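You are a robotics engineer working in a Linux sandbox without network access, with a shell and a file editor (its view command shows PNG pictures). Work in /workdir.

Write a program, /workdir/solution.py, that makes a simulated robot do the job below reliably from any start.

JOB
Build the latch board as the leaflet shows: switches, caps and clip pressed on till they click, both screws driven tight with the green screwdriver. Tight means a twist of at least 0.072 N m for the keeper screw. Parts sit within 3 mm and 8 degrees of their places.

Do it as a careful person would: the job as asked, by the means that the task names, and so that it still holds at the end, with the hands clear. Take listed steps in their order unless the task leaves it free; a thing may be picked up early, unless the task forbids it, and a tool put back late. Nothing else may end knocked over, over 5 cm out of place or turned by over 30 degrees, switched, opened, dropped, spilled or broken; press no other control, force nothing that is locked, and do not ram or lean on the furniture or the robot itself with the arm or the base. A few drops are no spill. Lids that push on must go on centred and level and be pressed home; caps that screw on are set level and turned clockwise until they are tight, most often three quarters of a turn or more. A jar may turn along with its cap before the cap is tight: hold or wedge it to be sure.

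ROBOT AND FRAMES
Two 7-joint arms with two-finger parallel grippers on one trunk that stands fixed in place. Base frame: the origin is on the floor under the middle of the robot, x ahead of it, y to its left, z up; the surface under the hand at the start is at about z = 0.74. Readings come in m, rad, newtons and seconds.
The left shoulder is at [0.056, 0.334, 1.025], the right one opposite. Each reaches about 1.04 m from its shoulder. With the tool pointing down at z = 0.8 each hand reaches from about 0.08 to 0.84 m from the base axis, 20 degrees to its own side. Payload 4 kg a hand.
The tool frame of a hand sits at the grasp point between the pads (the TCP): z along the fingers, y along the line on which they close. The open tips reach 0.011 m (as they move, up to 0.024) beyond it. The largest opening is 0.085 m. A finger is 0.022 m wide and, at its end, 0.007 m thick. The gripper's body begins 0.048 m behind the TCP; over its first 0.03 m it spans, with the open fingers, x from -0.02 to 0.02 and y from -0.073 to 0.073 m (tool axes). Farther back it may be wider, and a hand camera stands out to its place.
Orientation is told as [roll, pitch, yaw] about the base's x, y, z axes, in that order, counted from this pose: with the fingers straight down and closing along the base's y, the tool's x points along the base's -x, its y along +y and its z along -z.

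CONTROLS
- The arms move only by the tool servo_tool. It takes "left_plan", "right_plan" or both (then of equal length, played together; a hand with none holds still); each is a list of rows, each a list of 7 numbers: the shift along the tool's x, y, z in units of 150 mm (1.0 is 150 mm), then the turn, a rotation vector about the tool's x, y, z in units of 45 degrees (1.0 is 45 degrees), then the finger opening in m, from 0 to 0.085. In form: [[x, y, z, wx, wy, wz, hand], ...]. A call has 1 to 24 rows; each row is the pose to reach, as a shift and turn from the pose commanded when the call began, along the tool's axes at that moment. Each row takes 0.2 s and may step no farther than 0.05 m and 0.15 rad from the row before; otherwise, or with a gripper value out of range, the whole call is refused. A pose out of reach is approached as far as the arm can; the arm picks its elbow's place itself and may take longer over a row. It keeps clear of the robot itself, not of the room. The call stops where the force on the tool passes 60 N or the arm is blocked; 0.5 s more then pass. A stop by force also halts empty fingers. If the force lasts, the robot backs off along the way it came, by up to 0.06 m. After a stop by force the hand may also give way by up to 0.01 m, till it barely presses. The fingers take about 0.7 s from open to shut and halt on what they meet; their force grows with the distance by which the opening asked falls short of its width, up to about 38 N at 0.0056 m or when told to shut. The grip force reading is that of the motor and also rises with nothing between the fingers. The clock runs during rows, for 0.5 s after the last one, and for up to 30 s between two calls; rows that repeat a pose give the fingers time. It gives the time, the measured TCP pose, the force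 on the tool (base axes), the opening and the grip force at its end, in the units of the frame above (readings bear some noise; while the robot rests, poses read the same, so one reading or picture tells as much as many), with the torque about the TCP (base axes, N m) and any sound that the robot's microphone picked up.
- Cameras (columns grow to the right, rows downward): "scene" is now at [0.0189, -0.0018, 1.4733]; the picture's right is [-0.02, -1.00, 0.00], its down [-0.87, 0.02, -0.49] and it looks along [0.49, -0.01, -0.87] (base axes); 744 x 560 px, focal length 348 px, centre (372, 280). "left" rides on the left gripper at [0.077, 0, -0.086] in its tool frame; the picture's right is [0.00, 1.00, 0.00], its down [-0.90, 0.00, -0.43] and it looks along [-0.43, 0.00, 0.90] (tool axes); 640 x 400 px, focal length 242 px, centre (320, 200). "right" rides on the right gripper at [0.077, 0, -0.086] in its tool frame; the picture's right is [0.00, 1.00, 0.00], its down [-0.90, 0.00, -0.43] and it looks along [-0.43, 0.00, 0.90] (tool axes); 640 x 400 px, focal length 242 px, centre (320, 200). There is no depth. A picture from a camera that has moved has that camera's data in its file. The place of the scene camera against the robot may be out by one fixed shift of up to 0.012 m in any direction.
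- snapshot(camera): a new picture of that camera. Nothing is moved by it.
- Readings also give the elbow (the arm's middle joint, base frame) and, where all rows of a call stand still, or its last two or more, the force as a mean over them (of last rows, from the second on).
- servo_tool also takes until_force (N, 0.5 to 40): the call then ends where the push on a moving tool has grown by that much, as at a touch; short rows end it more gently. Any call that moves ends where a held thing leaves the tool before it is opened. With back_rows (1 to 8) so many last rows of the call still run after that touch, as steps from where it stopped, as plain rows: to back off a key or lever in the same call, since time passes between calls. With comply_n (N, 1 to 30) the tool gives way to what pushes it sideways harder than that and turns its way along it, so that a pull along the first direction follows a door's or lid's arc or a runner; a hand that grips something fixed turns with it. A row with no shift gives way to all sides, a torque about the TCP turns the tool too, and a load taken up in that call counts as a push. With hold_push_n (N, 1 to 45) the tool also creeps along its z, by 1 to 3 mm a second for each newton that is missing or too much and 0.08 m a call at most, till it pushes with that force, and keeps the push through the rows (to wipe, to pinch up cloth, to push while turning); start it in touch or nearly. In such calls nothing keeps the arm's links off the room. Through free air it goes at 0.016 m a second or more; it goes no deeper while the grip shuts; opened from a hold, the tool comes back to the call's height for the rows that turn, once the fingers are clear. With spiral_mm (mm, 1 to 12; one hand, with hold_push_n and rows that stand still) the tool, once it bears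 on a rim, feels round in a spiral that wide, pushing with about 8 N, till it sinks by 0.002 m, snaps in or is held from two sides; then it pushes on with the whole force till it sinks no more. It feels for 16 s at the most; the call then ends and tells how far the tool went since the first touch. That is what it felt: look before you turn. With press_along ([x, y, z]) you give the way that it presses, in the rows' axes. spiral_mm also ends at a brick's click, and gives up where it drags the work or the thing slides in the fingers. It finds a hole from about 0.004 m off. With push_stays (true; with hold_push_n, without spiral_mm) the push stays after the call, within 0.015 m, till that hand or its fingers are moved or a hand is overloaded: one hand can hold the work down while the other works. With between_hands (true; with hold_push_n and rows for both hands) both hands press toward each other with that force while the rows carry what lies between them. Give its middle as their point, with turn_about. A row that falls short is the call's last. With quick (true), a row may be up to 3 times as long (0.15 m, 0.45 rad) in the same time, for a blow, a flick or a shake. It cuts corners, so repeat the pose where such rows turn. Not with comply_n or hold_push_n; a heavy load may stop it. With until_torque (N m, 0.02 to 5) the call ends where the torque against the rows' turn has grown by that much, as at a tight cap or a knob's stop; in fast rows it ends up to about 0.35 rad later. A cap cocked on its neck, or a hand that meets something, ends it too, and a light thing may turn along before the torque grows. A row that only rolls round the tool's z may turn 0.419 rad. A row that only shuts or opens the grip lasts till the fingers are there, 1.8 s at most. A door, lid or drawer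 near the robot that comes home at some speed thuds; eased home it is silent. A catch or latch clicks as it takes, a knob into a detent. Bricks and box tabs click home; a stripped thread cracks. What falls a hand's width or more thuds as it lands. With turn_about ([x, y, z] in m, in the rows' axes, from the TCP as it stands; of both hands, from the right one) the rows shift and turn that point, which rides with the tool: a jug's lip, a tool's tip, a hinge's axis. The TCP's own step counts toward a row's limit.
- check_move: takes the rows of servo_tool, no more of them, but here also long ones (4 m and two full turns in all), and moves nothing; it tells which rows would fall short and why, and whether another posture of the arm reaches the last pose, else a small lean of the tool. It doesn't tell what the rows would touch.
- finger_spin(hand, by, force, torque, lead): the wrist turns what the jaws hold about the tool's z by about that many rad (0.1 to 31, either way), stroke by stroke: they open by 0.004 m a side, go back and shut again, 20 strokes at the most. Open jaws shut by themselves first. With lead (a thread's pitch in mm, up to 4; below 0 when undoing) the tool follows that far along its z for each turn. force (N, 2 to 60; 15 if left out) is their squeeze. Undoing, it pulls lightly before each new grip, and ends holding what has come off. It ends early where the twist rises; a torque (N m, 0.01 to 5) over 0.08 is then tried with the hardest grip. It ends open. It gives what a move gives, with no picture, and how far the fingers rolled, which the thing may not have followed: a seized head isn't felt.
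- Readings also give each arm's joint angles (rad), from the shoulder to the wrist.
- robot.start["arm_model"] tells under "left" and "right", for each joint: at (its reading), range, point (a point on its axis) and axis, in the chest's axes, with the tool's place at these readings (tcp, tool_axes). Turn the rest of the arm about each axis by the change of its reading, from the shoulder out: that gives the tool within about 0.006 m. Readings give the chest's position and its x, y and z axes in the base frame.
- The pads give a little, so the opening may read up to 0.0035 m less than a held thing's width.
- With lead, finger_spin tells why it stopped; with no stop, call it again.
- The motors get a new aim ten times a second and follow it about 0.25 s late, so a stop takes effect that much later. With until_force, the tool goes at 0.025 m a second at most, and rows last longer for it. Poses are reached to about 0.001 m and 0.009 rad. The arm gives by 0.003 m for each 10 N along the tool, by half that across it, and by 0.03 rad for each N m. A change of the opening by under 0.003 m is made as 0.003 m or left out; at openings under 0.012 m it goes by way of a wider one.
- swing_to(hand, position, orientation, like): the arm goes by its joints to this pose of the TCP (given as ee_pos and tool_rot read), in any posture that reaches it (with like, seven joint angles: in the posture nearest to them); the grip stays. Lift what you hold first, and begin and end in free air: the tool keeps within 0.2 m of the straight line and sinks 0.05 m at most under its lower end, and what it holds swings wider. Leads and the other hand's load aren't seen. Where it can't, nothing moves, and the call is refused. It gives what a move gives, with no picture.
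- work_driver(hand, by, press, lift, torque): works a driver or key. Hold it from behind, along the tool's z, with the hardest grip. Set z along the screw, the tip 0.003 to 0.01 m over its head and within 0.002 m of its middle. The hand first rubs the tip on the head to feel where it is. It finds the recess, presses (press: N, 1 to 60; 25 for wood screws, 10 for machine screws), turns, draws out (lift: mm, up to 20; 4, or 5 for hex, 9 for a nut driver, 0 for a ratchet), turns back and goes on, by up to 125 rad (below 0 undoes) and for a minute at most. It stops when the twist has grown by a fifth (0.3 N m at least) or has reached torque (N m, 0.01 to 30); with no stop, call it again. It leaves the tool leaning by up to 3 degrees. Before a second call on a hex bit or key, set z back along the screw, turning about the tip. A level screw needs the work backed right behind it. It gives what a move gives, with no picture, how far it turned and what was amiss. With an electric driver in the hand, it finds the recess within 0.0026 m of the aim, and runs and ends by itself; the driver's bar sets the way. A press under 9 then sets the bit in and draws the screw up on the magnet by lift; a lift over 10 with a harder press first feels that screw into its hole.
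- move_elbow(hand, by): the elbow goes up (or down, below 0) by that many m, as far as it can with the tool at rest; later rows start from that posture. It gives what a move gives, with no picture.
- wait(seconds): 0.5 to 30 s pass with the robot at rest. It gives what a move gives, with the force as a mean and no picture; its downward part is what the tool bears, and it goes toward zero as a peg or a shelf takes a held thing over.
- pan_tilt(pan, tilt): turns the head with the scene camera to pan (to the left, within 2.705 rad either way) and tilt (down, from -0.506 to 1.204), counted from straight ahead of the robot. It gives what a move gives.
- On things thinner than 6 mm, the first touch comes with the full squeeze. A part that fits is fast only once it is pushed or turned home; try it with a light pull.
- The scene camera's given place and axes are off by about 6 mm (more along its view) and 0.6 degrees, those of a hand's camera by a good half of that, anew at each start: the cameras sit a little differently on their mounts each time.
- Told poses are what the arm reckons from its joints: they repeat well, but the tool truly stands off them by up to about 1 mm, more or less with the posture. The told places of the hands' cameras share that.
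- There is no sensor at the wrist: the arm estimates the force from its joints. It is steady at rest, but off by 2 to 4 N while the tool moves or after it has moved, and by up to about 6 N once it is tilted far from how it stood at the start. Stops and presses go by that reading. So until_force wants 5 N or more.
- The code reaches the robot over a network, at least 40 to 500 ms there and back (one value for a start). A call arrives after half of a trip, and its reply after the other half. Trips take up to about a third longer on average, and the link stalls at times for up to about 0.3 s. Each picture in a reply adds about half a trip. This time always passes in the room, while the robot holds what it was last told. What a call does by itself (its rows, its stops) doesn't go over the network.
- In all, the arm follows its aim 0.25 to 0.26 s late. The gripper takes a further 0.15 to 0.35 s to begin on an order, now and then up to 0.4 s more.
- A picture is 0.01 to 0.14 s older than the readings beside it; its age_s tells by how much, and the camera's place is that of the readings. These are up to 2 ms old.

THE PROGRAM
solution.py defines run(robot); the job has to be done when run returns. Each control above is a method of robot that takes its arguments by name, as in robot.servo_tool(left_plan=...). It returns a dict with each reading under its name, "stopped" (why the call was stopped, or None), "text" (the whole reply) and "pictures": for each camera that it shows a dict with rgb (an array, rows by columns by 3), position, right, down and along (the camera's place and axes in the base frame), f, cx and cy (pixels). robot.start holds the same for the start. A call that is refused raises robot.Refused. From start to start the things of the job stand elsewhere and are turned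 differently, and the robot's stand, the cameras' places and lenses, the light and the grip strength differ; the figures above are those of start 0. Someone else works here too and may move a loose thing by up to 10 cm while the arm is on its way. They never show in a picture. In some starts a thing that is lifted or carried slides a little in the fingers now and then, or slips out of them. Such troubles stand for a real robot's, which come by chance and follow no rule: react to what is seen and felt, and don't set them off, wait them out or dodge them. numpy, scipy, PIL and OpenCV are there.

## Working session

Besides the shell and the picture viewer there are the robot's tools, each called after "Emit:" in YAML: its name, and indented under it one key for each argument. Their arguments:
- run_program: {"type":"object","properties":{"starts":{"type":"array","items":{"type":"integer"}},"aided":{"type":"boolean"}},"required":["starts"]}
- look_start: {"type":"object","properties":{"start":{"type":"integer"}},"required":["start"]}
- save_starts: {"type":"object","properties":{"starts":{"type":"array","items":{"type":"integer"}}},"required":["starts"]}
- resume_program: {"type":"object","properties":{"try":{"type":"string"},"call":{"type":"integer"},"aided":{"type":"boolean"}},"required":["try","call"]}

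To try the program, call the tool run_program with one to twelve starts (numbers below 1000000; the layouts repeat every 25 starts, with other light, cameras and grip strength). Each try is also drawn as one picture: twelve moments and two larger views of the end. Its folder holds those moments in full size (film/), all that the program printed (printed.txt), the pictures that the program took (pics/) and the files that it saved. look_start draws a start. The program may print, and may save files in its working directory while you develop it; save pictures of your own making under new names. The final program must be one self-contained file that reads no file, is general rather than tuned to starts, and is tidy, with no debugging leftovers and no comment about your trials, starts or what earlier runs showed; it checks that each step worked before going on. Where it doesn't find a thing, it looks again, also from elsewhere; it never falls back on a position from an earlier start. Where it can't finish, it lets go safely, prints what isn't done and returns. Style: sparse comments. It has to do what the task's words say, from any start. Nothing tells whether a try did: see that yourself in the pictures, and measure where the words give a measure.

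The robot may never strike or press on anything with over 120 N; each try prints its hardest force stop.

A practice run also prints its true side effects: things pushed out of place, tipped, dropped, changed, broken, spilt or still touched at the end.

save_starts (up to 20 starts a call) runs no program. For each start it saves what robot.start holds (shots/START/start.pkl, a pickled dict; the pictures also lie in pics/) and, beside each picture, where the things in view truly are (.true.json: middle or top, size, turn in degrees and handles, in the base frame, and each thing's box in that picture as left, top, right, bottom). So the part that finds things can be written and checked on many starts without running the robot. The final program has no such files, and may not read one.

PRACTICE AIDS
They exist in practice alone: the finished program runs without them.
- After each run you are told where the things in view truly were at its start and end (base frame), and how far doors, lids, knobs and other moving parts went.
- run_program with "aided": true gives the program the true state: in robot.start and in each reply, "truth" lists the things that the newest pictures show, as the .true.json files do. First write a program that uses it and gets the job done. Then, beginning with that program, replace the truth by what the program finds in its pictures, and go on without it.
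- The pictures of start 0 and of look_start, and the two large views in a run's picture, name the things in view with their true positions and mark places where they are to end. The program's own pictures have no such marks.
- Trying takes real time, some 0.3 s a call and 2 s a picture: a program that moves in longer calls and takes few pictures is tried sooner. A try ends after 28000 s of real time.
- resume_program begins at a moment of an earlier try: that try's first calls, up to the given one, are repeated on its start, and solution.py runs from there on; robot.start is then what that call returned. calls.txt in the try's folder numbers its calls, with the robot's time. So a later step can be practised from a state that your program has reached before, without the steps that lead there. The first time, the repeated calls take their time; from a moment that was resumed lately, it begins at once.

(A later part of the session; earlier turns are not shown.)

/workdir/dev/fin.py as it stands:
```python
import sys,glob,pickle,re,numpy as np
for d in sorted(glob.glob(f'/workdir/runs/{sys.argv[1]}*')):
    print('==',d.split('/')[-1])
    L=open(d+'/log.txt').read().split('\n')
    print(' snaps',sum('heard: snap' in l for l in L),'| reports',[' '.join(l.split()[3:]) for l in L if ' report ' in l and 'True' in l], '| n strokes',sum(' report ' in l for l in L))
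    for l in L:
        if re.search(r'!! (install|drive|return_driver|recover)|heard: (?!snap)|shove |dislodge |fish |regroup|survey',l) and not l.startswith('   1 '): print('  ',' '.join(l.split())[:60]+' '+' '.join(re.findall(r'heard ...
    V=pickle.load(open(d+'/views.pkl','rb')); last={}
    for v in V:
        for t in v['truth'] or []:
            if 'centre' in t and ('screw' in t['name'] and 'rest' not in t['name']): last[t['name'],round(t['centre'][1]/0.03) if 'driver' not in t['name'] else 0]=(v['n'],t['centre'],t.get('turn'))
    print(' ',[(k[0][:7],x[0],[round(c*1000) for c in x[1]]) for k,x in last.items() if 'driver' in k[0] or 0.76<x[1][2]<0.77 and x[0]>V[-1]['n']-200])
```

```bash
cd /workdir/runs; grep -v -E "^\s*[0-9]+\s+[0-9]+\s+(inspect|= inspect|pick|search|recover|!! take|= search|= retrieve|take|= take|retrieve|install|insert|!! ins)" 036_start12/log.txt | awk '($1<=50) || ($1>=95 && $1<=250)' | sed 's/  */ /g' | grep -v "^[0-9 ]*\. [lr] [0-9]* *\[" | cut -c1-150 | head -120
```

```text
 1 0 survey 
 44 60 !! survey Trouble the board was not found
 44 60 survey 
 113 209 = find (<black switch r0 [585. 209.] yaw39 s0.91>)
 113 209 = plan <T L w17/29 lean30 roll0 st0.0 ->-1 g[-2. 0. 24.8]>
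 118 234 = approach <black switch r0 [585.6 209.1] yaw38 s0.97>
 120 238 . l 6 {'until_force': 6} [577.7 204.6 765.1] F [0.7 0.6 1.9] Mz0.25 w29.5 stopped in row 6 (left hand): FORCE
 124 246 = measure_hold pic124 ok True d[-0.9 0.2 0.1] r[ 0. 0.2 -0.6]
 124 246 = measure_board (pic124) found 0.778 d[1.3 0.6 0. ] r[-0. -0. 0.2]
 126 249 . l 6 {'until_force': 6} [723.6 -17.8 778. ] F [-2.1 0.8 3.4] Mz0.20 w17.3 
 126 249 = insert False
 129 252 = measure_board (pic129) found 0.759 d[ 0.6 -0.1 0.2] r[-0. -0. 0.1]
 129 252 = verify pic129 [ 0.7 0.5 -0.2] r[ 0.6 -0. -0.1]
 129 252 press <black switch -58,30>
 132 257 . l 6 {'until_force': 6} [723.4 -19.4 787.4] F [-1.1 0.2 -0.2] Mz0.22 w0.0 stopped in row 6 (left hand): FORCE
 132 257 = touch 0.000609
 133 259 . l 8 {'hold_push_n': 30} [723.3 -19.5 786.1] F [-15.9 8.5 29.7] Mz-0.02 w0.0 heard: snap
 135 260 = measure_board (pic135) found 0.774 d[-1.4 -0. -0.6] r[-0. -0. 0.2]
 135 260 = verify pic135 [-0.1 0.3 -0.5] r[-0.4 -0.2 -1.7]
 135 260 = find (<red switch r0 [623.3 106.3] yaw160 s0.90>)
 135 260 = plan <T R w17/29 lean15 roll0 st0.0 ->-1 g[-0. 0. 23.]>
 138 272 = approach <red switch r0 [622.8 107.9] yaw160 s0.74>
 140 276 . r 6 {'until_force': 6} [614.6 109.3 765.4] F [-1.3 0.5 1. ] Mz-0.06 w28.8 stopped in row 6 (right hand): FORCE
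 144 283 = measure_hold pic144 ok False d[ 2.9 -1.3 0.1] r[-0. 0.6 0.1]
 145 284 set_aside R
 145 284 lay_down R [389.1 -58.8 740. ][0. 0. 0.] 0 0.02
 147 290 . r 6 {'until_force': 6} [404.9 -57. 766.6] F [ 0. 0.9 -0.6] Mz0.18 w16.7 stopped in row 6 (right hand): FORCE
 150 294 lose <red switch r0 [393. -60.] yaw0 s0.74>
 152 297 = find (<red switch r0 [398.3 -59.6] yaw2 s0.72>)
 152 297 = plan <T R w17/29 lean10 roll0 st0.0 ->-1 g[ 0. 0. 22.1]>
 154 301 = approach <red switch r0 [397.9 -60.4] yaw1 s0.73>
 156 304 . r 5 {'until_force': 6} [405. -58.4 765.2] F [0.7 1.3 1.5] Mz0.10 w29.5 stopped in row 5 (right hand): FORCE
 160 311 = measure_hold pic160 ok False d[ 0.3 -1.3 3.1] r[-0. -0.1 -1.4]
 161 313 set_aside R
 161 313 lay_down R [389.1 -58.8 740. ][0. 0. 0.] 0 0.02
 163 320 . r 7 {'until_force': 6} [400.5 -58.2 766.2] F [0.1 1.3 2.6] Mz-0.03 w16.7 
 165 323 lose <red switch r0 [393. -60.] yaw0 s0.73>
 167 326 = find (<red switch r0 [393.8 -60.8] yaw-1 s0.82>)
 167 326 = plan <T R w17/29 lean10 roll0 st0.0 ->-1 g[ 0. 0. 22.1]>
 169 329 = approach <red switch r0 [392.1 -60.5] yaw-2 s0.68>
 171 333 . r 6 {'until_force': 6} [398.1 -59.2 765.2] F [-1.3 0.8 0.6] Mz-0.11 w29.5 stopped in row 6 (right hand): FORCE
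 175 340 = measure_hold pic175 ok True d[ 1.1 -1.1 0.1] r[-0. 0. 0.3]
 175 340 = measure_board (pic175) found 0.2 d[ 0. 0. -0.] r[0. 0. 0.]
 177 343 . r 6 {'until_force': 6} [724.6 -91. 784. ] F [-0.9 0.1 1.1] Mz-0.18 w16.7 stopped in row 4 (right hand): FORCE
 178 347 . r 3 {'hold_push_n': 10, 'spiral_mm': 3} [722.1 -93.3 777.6] F [-0.2 0.8 0.6] Mz-0.09 w16.7 the right tool went since the first touch: [-0.0
 178 347 = insert False
 181 350 = measure_board (pic181) found 0.239 d[ 0. 0. -0.] r[0. 0. 0.]
 181 350 = verify pic181 [-0.6 -1. 0.2] r[-0.9 -0.1 -1. ]
 181 350 press <red switch 0,30>
 184 355 . r 6 {'until_force': 6} [723. -73.2 787. ] F [-2.2 -0.1 4.9] Mz-0.09 w0.0 
 184 355 = touch 0.0014
 185 357 . r 8 {'hold_push_n': 30} [723.9 -73. 785.7] F [-10.6 -4.3 29.1] Mz-0.17 w0.0 heard: snap
 187 358 = measure_board (pic187) found 0.246 d[ 0. 0. -0.] r[0. 0. 0.]
 187 358 = verify pic187 [-0.5 -0.8 0.4] r[-0.4 -0.2 -0. ]
 187 358 = find (<grey switch r0 [762.4 107.3] yaw93 s0.99>)
 187 358 = plan <T L w17/29 lean25 roll0 st0.5 ->0 g[ 4.5 0. 22.8]>
 191 372 = approach <grey switch r0 [763.7 107.2] yaw92 s0.92>
 193 376 . l 5 {'until_force': 6} [762.7 115.6 765.6] F [0.2 2.1 2.3] Mz0.14 w28.8 
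 196 379 = measure_hold pic196 ok True d[-0. -0.1 -0.1] r[-0. 0. -0.1]
 196 379 lay_down L [389.1 -58.8 740. ][0. 0. 0.] 0
 198 385 . l 7 {'until_force': 6} [400.5 -58.6 766.4] F [-1.4 -0.3 4.3] Mz0.12 w16.7 
 200 388 = find (<grey switch r0 [393. -60.] yaw0 s0.92>)
 200 388 = plan <T R w17/29 lean5 roll0 st0.0 ->-1 g[ 0. 0. 21.2]>
 203 397 = approach <grey switch r0 [393.8 -61.6] yaw3 s0.72>
 205 401 . r 5 {'until_force': 6} [398.2 -59.9 764.5] F [0.5 1.4 1.4] Mz-0.02 w28.8 stopped in row 5 (right hand): FORCE
 209 408 = measure_hold pic209 ok True d[-0. -0.6 -0.1] r[-0. -0. -0.9]
 209 408 = measure_board (pic209) found 0.268 d[ 0. 0. -0.] r[0. 0. 0.]
 211 410 . r 6 {'until_force': 6} [ 723.9 -145.6 783.6] F [-1. 0.7 0.4] Mz-0.21 w17.3 stopped in row 4 (right hand): FORCE
 212 415 . r 3 {'hold_push_n': 10, 'spiral_mm': 3} [ 722.4 -147.7 776.8] F [0.6 0.2 0.4] Mz0.04 w17.3 the right tool went since the first touch: [-0.0
 212 415 = insert False
 215 418 = measure_board (pic215) found 0.304 d[ 1.2 -1.3 -0.9] r[-0. -0. -0.1]
 215 418 = verify pic215 [-1.7 1.4 -0.1] r[-0.7 -0.2 -0.7]
 215 418 press <grey switch 58,30>
 218 424 . r 6 {'until_force': 6} [ 724.3 -130.4 786.2] F [-0.8 -0.1 -0.2] Mz-0.10 w0.0 stopped in row 6 (right hand): FORCE
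 218 424 = touch 0.0022
 219 426 . r 8 {'hold_push_n': 30} [ 726.5 -129.2 784.8] F [-9.8 -3.6 29.2] Mz-0.21 w0.0 heard: snap
 221 427 = measure_board (pic221) found 0.313 d[-0.2 -0.7 -1. ] r[-0. -0. 0.1]
 221 427 = verify pic221 [-1.5 0.4 -0. ] r[-0.9 0. -1. ]
 221 427 = find (<cam lever r0 [ 537.6 -117.4] yaw157 s1.01> <cam lever r0 [413.2 41.9] yaw46 s1.00>)
 221 427 = plan <T R w41/53 lean5 roll0 st0.0 ->-1 g[ 0. 0. 19.9]>
 223 431 = approach <cam lever r0 [ 535.4 -119.2] yaw157 s0.77>
 225 435 . r 5 {'until_force': 6} [ 536.9 -115.2 761.1] F [-1.9 -2.3 4.2] Mz0.05 w53.3 
 229 443 = measure_hold pic229 ok True d[ 1.1 -1.4 0.2] r[ 0. -0. 0.1]
 229 443 = measure_board (pic229) found 0.376 d[ 2.8 -1.1 -1.4] r[ 0. 0. -0.1]
 231 446 . r 10 {'until_force': 6} [697.1 -33.3 788.9] F [-1.3 0.4 -0.5] Mz-0.09 w40.9 stopped in row 4 (right hand): FORCE
 232 453 . r 3 {'hold_push_n': 10, 'spiral_mm': 3} [693.2 -30.5 773.1] F [-0.1 0.3 0.3] Mz-0.02 w40.9 the right tool went since the first touch: [-0.0
 232 453 = insert False
 235 456 = measure_board (pic235) found 0.455 d[ 0.4 0.9 -0.5] r[ 0. -0. 0.]
 235 456 = verify pic235 [-0.4 0.7 -0.8] r[-0.9 -1.5 -0.5]
 235 456 = find (<cam lever r0 [413.2 41.9] yaw46 s1.00>)
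 235 456 = plan <T R w41/53 lean0 roll0 st0.0 ->-1 g[ 0. 0. 19.]>
 237 459 = approach <cam lever r0 [414.3 40.1] yaw45 s0.82>
 239 463 . r 5 {'until_force': 6} [416.1 38.4 760.5] F [-1.2 -1. 3.4] Mz-0.01 w53.3 
 243 471 = measure_hold pic243 ok False d[-0.1 -1.4 3.2] r[-0. -0.6 0.3]
 244 473 set_aside R
 244 473 lay_down R [474.5 20. 740. ][0. 0. 0.] 0 0.02
 246 478 . r 6 {'until_force': 6} [463.5 21.9 762.4] F [-0.8 -0.3 2.3] Mz-0.07 w41.2 
 248 481 lose <cam lever r0 [462. 24.] yaw0 s0.82>
 250 484 = find (<cam lever r0 [462.6 23. ] yaw0 s0.95>)
 250 484 = plan <T R w41/53 lean0 roll0 st0.0 ->-1 g[ 0. 0. 19.]>
```

```bash
cd /workdir && wc -l src/*.py && python dev/fin.py 036 2>&1 | head -80
```

```text
    61 src/00_head.py
   144 src/10_shapes.py
   125 src/20_fit.py
   127 src/30_models.py
   221 src/40_arm.py
    64 src/50_kinds.py
   271 src/55_seeing.py
   162 src/60_bench.py
   104 src/62_strays.py
   216 src/65_plan.py
   374 src/70_hands.py
   208 src/80_job.py
   241 src/90_driver.py
  2318 total
== 036_start12
 snaps 3 | reports [] | n strokes 0
      44 60 !! survey Trouble the board was not found
      44 60 survey
      83 151 survey
      144 283 !! install Trouble the red switch slid in the fingers
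      160 311 !! install Trouble the red switch slid in the fingers
      243 471 !! install Trouble the cam lever slid in the fingers
      274 532 !! install Trouble the cam lever would not go onto its seat
      289 560 !! install Trouble the cam lever slid in the fingers
      304 587 !! install Trouble the cam lever slid in the fingers
      335 651 !! install Trouble the cam lever would not go onto its seat
      365 706 !! install Trouble the cam lever would not go onto its seat
      395 765 !! install Trouble the cam lever would not go onto its seat
      425 817 !! install Trouble the cam lever would not go onto its seat
      455 880 !! install Trouble the cam lever would not go onto its seat
      485 939 !! install Trouble the cam lever would not go onto its seat
      515 998 !! install Trouble the cam lever would not go onto its seat
      545 1062 !! install Trouble the cam lever would not go onto its seat
  []
== 036_start13
 snaps 7 | reports ['13 [ 2.3 2.3 -7.3] True', '13 [-1.6 0.3 -8.4] True'] | n strokes 26
      105 217 survey
      225 522 !! install Trouble the cap slid in the fingers
      355 801 !! install Trouble the spring was not on its seat
      361 813 !! install Trouble the fingers did not close on the spring as they should
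      372 833 !! install Dropped the spring slipped out
      376 841 fish spring [ 615.3 -163. 740. ] ()
      400 915 !! fish Trouble the fingers missed the spring
      400 915 !! recover Trouble the fingers missed the spring
      405 924 fish spring [ 615.3 -163. 740. ] ()
      428 988 !! fish Trouble the fingers missed the spring
      428 988 !! recover Trouble the fingers missed the spring
      435 1004 fish spring [ 615.3 -163. 740. ] ()
      456 1062 !! fish Trouble the fingers missed the spring
      456 1062 !! recover Trouble the fingers missed the spring
      462 1076 fish spring [ 615.3 -163. 740. ] ()
      483 1136 !! fish Trouble the fingers missed the spring
      483 1136 !! recover Trouble the fingers missed the spring
      509 1196 survey
      581 1385 survey
      616 1463 fish spring [644.4 -80. 751. ]
      649 1558 = fish True
      677 1622 !! install Trouble the keeper bar slid in the fingers
      727 1738 survey
      761 1829 !! install Dropped the screw slipped out
  []
== 036_start14
 snaps 8 | reports ['10 [ 2.2 -0.3 -7.2] True', '11 [-0.3 0.8 -3.4] True'] | n strokes 21
      53 84 !! install Trouble the black switch slid in the fingers
  []
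== 036_start15
 snaps 8 | reports ['4 [-0.4 -1.9 -3.6] True', '9 [ 4.4 1.3 -2.1] True', '11 [ 0.1 3.2 -2.7] True'] | n strokes 30
      486 937 !! drive Trouble the screw does not follow the screwdriver
      673 1371 !! drive Trouble the screw does not follow the screwdriver
      690 1412 !! drive Trouble the board does not show where it should lie
      707 1455 !! drive Trouble the board does not show where it should lie
      724 1500 !! drive Trouble the board does not show where it should lie
      741 1544 !! drive Trouble the board does not show where it should lie
      758 1588 !! drive Trouble the board does not show where it should lie
      775 1633 !! drive Trouble the board does not show where it should lie
      792 1677 !! drive Trouble the board does not show where it should lie
      809 1721 !! drive Trouble the board does not show where it should lie
      826 1765 !! drive Trouble the board does not show where it should lie
      843 1810 !! drive Trouble the board does not show where it should lie
      860 1854 !! drive Trouble the board does not show where it should lie
  []
== 036_start16
 snaps 8 | reports ['11 [ 0.7 -1.1 -5.2] True', '9 [-0. -0.2 -5.9] True'] | n strokes 20
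  []
== 036_start17
 snaps 8 | reports ['9 [ 0.5 0.3 -7.4] True', '10 [-0.9 0.3 -7.1] True'] | n strokes 19
      54 86 !! install Trouble the black switch slid in the fingers
      625 1276 !! return_driver Dropped the screwdriver slipped out
  []
```

```bash
cd /workdir && cat src/00_head.py src/10_shapes.py src/20_fit.py
```

```text
"""Builds the latch board: finds the parts, seats them in the leaflet's order and drives the two screws."""
import contextlib
import functools
import itertools

import cv2
import numpy as np
from scipy import ndimage
from scipy.spatial import ConvexHull
from scipy.spatial.transform import Rotation

MM = 0.001
DEG = np.pi / 180
EX, EY, EZ = np.eye(3)


# ---------------------------------------------------------------- poses (4 x 4 matrices)

def pose(p=(0, 0, 0), R=None):
    T = np.eye(4)
    T[:3, 3] = p
    if R is not None:
        T[:3, :3] = R
    return T


def rot(vector):
    return Rotation.from_rotvec(np.asarray(vector, float)).as_matrix()


def rotvec(R):
    return Rotation.from_matrix(R[:3, :3]).as_rotvec()


def turn(axis, angle):
    return pose(R=rot(np.asarray(axis, float) * angle))


def inv(T):
    return pose(-T[:3, :3].T @ T[:3, 3], T[:3, :3].T)


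def apply(T, points):
    return np.asarray(points) @ T[:3, :3].T + T[:3, 3]


def shifted(T, d):
    return pose(T[:3, 3] + d, T[:3, :3])


def unit(v):
    v = np.asarray(v, float)
    return v / np.maximum(np.linalg.norm(v, axis=-1, keepdims=True), 1e-12)


def wrap(angle):
    return (angle + np.pi) % (2 * np.pi) - np.pi


def dist(a, b):
    return float(np.linalg.norm(np.asarray(a) - b))


# ---------------------------------------------------------------- shapes (given in mm)

class Solid:
    """A convex body made of stacked rings of corners."""

    def __init__(self, rings, edges=True):
        self.rings = np.asarray(rings, float) * MM
        self.drawn = edges
        self.corners = self.rings.reshape(-1, 3)
        a, b = self.rings[:-1], self.rings[1:]
        self.sides = unit(np.cross(np.roll(b, -1, 1) - a, b - np.roll(a, -1, 1)))
        self.axis = unit(np.cross(self.rings[0, 1] - self.rings[0, 0], self.rings[0, 2] - self.rings[0, 1]))
        self.normals = np.vstack([self.sides.reshape(-1, 3), -self.axis, self.axis])
        self.offsets = (self.corners @ self.normals.T).max(0)

    def moved(self, T):
        return Solid(apply(T, self.rings) / MM, self.drawn)

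    def depth(self, points):
        return (self.offsets - points @ self.normals.T).min(-1)

    def hides(self, eye, points):
        miss = np.linalg.norm(np.cross(unit(points - eye), self.corners.mean(0) - eye), axis=1).min()
        if miss > np.linalg.norm(np.ptp(self.corners, axis=0)) or self.depth(eye) > 0:
            return np.zeros(len(points), bool)
        rate = (points - eye) @ self.normals.T
        rate[np.abs(rate) < 1e-12] = 1e-12
        t = (self.offsets - self.normals @ eye) / rate
        return np.maximum(np.where(rate < 0, t, 0).max(1), 0) < np.minimum(np.where(rate > 0, t, 1).min(1), 1)

    def skin(self, gap):
        """Points all over its surface."""
        ends = np.broadcast_to(self.rings.mean(1, keepdims=True), self.rings.shape)
        rings, points = [ends[0], *self.rings, ends[-1]], []
        for a, b in zip(rings, rings[1:]):
            for ring in np.linspace(a, b, int(np.linalg.norm(b - a, axis=1).max() / gap) + 2):
                points += [np.linspace(p, q, int(dist(p, q) / gap) + 1, False) for p, q in zip(ring, np.roll(ring, -1, 0))]
        return np.vstack(points)

    def edges(self):
        k, n = self.rings.shape[:2]
        for i, j in itertools.product(range(k), range(n)):
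            yield (self.rings[i, j], self.rings[i, (j + 1) % n],
                   self.sides[i - 1, j] if i else -self.axis, self.sides[i, j] if i < k - 1 else self.axis)
            if i < k - 1:
                yield self.rings[i, j], self.rings[i + 1, j], self.sides[i, j - 1], self.sides[i, j]


def oval(x, y, r, n=24):
    a = 2 * np.pi * (np.arange(n) + 0.5) / n
    return np.c_[x + r * np.cos(a), y + r * np.sin(a)]


def rect(x0, x1, y0, y1, r=0):
    corners = [(x1 - r, y1 - r), (x0 + r, y1 - r), (x0 + r, y0 + r), (x1 - r, y0 + r)]
    if not r:
        return np.array(corners, float)
    return np.array([(x + r * np.cos(a), y + r * np.sin(a)) for k, (x, y) in enumerate(corners)
                     for a in (k + np.arange(4) / 3) * np.pi / 2])


def level(outline, z):
    return np.c_[outline, np.full(len(outline), z)]


def prism(outline, z0, z1, edges=True):
    return Solid([level(outline, z0), level(outline, z1)], edges)


def box(x0, x1, y0, y1, z0, z1, edges=True):
    return prism(rect(x0, x1, y0, y1), z0, z1, edges)


def lathe(profile, x=0, y=0, n=24):
    return Solid([level(oval(x, y, r, n), z) for z, r in profile])


def spread(a, b, gap):
    n = max(1, int(round(dist(a, b) / gap)))
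    return a + np.outer((np.arange(n) + 0.5) / n, b - a), np.tile(unit(b - a), (n, 1))


class Shape:
    """Solids, plus marks: (loop, facing) for the rims of holes and for printed lines."""

    def __init__(self, solids, marks=(), gap=1.0):
        self.solids = solids
        self.corners = np.vstack([s.corners for s in solids])
        self.ends = np.cumsum([len(s.corners) for s in solids[:-1]], dtype=int)
        rows = []
        for solid in (s for s in solids if s.drawn):
            for a, b, n1, n2 in solid.edges():
                if n1 @ n2 < 0.9999:
                    p, t = spread(a, b, gap * MM)
                    rows.append(np.hstack([p, t, np.tile([*n1, *n2, solids.index(solid)], (len(p), 1))]))
        rows = np.vstack(rows)
        p, n1, n2 = rows[:, :3], rows[:, 6:9], rows[:, 9:12]
        sharp = np.sum(n1 * n2, 1) < 0.75
        buried = 0
        for step in (n1 + n2, n1 - n2, n2 - n1):
            probe = p + 0.15 * MM * unit(np.where(sharp[:, None], step, n1 + n2))
            buried = buried + np.any([(s.depth(probe) > 0) & (rows[:, 12] != k) for k, s in enumerate(solids)], 0)
        rows = np.c_[rows[:, :12], sharp][buried % 2 == 0]
        lines = [rows]
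        for loop, facing in marks:
            for a, b in zip(loop * MM, np.roll(loop, -1, 0) * MM):
                p, t = spread(a, b, gap * MM)
                lines.append(np.hstack([p, t, np.tile([*facing, *facing, 1], (len(p), 1))]))
        rows = np.vstack(lines)
        self.points, self.along, self.n1, self.n2 = (rows[:, k:k + 3] for k in (0, 3, 6, 9))
        self.sharp = rows[:, 12] > 0

    def only(self, keep):
        for name in ("points", "along", "n1", "n2", "sharp"):
            setattr(self, name, getattr(self, name)[keep])
        return self

    def depth(self, points):
        return np.max([s.depth(points) for s in self.solids], 0)

    def hides(self, eye, points):
        points = points + 0.25 * MM * unit(eye - points)
        return np.any([s.hides(eye, points) for s in self.solids], 0)

    def outline(self, eye):
        """Indices of the edge points that show from this place."""
        view = unit(eye - self.points)
        f1, f2 = np.sum(view * self.n1, 1), np.sum(view * self.n2, 1)
        index = np.flatnonzero(((f1 > 0) != (f2 > 0)) | (self.sharp & (np.minimum(f1, f2) > 0)))
        lifted = self.points[index] + 0.05 * MM * unit(self.n1[index] + self.n2[index])
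        return index[~self.hides(eye, lifted)] if len(index) else index


class Lines:
    """Edges that always show."""

    def __init__(self, lines):
        self.points, self.along = (np.vstack(k) for k in zip(*(spread(a * MM, b * MM, 0.5 * MM) for a, b in lines)))
        self.corners = self.points

    def outline(self, eye):
        return np.arange(len(self.points))


# ---------------------------------------------------------------- pictures and model fitting

class View:
    """A picture with its camera's pose. `blind` masks the pixels that the robot covers."""

    def __init__(self, picture, T=None):
        axes = np.array([picture[k] for k in ("right", "down", "along")], float).T
        self.T = pose(picture["position"], Rotation.from_matrix(axes).as_matrix()) if T is None else T
        self.f, self.centre = picture["f"], np.array([picture["cx"], picture["cy"]]) - 0.5
        self.rgb = np.asarray(picture["rgb"], np.float32)[..., :3]
        self.blind = np.zeros(self.rgb.shape[:2], np.uint8)
        smooth = cv2.GaussianBlur(self.rgb, (0, 0), 0.6)
        self.slopes = [cv2.Sobel(smooth, -1, *d, ksize=3, scale=1 / 8) for d in ((1, 0), (0, 1))]
        self.grain = max(float(np.median(np.linalg.norm(self.slopes[0], axis=2))), 0.3)

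    @property
    def eye(self):
        return self.T[:3, 3]

    def seen_from(self, frame):
        self.T = inv(frame) @ self.T
        return self

    def pixels(self, points):
        local = apply(inv(self.T), points)
        return local[..., :2] / np.maximum(local[..., 2:], 0.005) * self.f + self.centre

    def ground(self, uv, z):
        uv = np.asarray(uv, float)
        rays = np.concatenate([(uv - self.centre) / self.f, np.ones_like(uv[..., :1])], -1) @ self.T[:3, :3].T
        return self.eye + rays * (z - self.eye[2]) / np.minimum(rays[..., 2:], -1e-3)

    def shows(self, uv):
        h, w = self.blind.shape
        u, v = np.rint(np.clip(uv[..., 0], 0, w - 1)).astype(int), np.rint(np.clip(uv[..., 1], 0, h - 1)).astype(int)
        return (u > 1) & (u < w - 2) & (v > 1) & (v < h - 2) & (self.blind[v, u] == 0)

    def paint(self, solid, T, canvas):
        uv = np.clip(self.pixels(apply(T, solid.corners)), -4000, 4000)
        cv2.fillConvexPoly(canvas, cv2.convexHull(np.rint(uv * 16).astype(np.int32)), 1, cv2.LINE_8, 4)

    def cover(self, shape, T):
        """The shape's silhouette."""
        canvas = np.zeros(self.blind.shape, np.uint8)
        for solid in shape.solids:
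            self.paint(solid, T, canvas)
        return canvas

    def edge_near(self, uv, normal, reach):
        """How far along each normal the nearest clear edge lies, and how clear it is (0 to 1)."""
        steps = np.arange(-reach - 0.5, reach + 0.75, 0.5)
        at = (uv[:, None] + steps[:, None] * normal[:, None]).astype(np.float32)
        gx, gy = (cv2.remap(s, at[..., 0], at[..., 1], cv2.INTER_LINEAR) for s in self.slopes)
        nx, ny = normal[:, 0, None, None], normal[:, 1, None, None]
        across, aslant = np.linalg.norm(gx * nx + gy * ny, axis=2), np.linalg.norm(gx * ny - gy * nx, axis=2)
        left, mid, right = across[:, :-2], across[:, 1:-1], across[:, 2:]
        clear = np.clip(mid - aslant[:, 1:-1] - 1.5 * self.grain, 0, None)
        clear = clear / (clear + 4 * self.grain) * ((mid >= left) & (mid > right))
        k = np.arange(len(uv)), np.argmax(clear * np.exp(-0.5 * (steps[1:-1] / reach) ** 2), 1)
        fine = 0.25 * (right[k] - left[k]) / np.maximum(2 * mid[k] - left[k] - right[k], 1e-6)
        return steps[1:-1][k[1]] + np.clip(fine, -0.5, 0.5), clear[k]


def visible_edges(shape, T, view, others=()):
    index = shape.outline(apply(inv(T), view.eye))
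    points = apply(T, shape.points[index])
    keep = view.shows(view.pixels(points))
    for other, where in others:
        if keep.any():
            keep[keep] = ~other.hides(apply(inv(where), view.eye), apply(inv(where), points[keep]))
    return index[keep]


def edge_terms(shape, T, view, index, reach):
    """Misfit (px) and weight of each edge point, and how a shift of the point changes the misfit."""
    points = apply(T, shape.points[index])
    uv = view.pixels(points)
    way = view.pixels(points + 0.1 * MM * shape.along[index] @ T[:3, :3].T) - uv
    normal = unit(way[:, ::-1] * [1, -1])
    offset, clear = view.edge_near(uv, normal, reach)
    depth = (points - view.eye) @ view.T[:3, 2]
    pull = np.c_[normal * view.f, -np.sum(normal * (uv - view.centre), 1)] / depth[:, None] @ view.T[:3, :3].T
    return points, offset, clear, pull, np.minimum(np.linalg.norm(way, axis=1) * 10, 2)


def fit(shape, T, views, slack, axes=np.eye(3), others=(), reaches=(6, 4, 3, 2, 1.5, 1.5), about=None):
    """Moves a shape (or one shape for each view) till its edges lie on those in the views.

    slack: how far it may go along (m) and turn about (rad) the given axes. Returns the pose and the
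    share of its edges that were found.
    """
    start, state, found = T, np.zeros(6), 0.0
    shapes = shape if isinstance(shape, list) else [shape] * len(views)
    about = apply(T, shapes[0].corners.mean(0)) if about is None else about
    for k, reach in enumerate(reaches):
        if k % 2 == 0:
            shown = [visible_edges(s, T, view, others) for s, view in zip(shapes, views)]
        terms = [edge_terms(s, T, view, index, reach) for s, view, index in zip(shapes, views, shown) if len(index)]
        if not terms:
            return start, 0.0
        points, offset, clear, pull, length = (np.concatenate(t) for t in zip(*terms))
        J = np.c_[pull @ axes, np.cross(points - about, pull) @ axes] * slack
        step = np.zeros(6)
        for _ in range(4):
            weight = clear * length / (1 + ((offset - J @ step) / (0.3 * reach)) ** 2) ** 2
            step = np.linalg.solve((J.T * weight) @ J + np.eye(6), (J.T * weight) @ offset - state)
        state += step
        shift, spin = axes @ (state * slack)[:3], axes @ (state * slack)[3:]
        T = pose(about + shift, rot(spin)) @ pose(-about) @ start
        found = float(np.average(clear * np.exp(-0.5 * ((offset - J @ step) / 0.7) ** 2), weights=length))
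    return T, found


def slack(shift, turn_deg):
    return np.r_[np.broadcast_to(shift, 3) * MM, np.broadcast_to(turn_deg, 3) * DEG]


def fit_from(steps, shape, T, views, slack, axes, sight, others=()):
    """A fit from this pose, unless one from a step (mm) aside is clearly better and lies off the line of sight."""
    first, *rest = [fit(shape, shifted(T, axes @ step * MM), views, slack, axes, others, (4, 3, 2, 2, 1.5))
                    for step in np.vstack([[0, 0, 0], steps])]
    return max([first] + [(P, found) for P, found in rest if found > first[1] + 0.05
                          and np.linalg.norm(np.cross((P - first[0])[:3, 3], sight)) > MM], key=lambda f: f[1])
```

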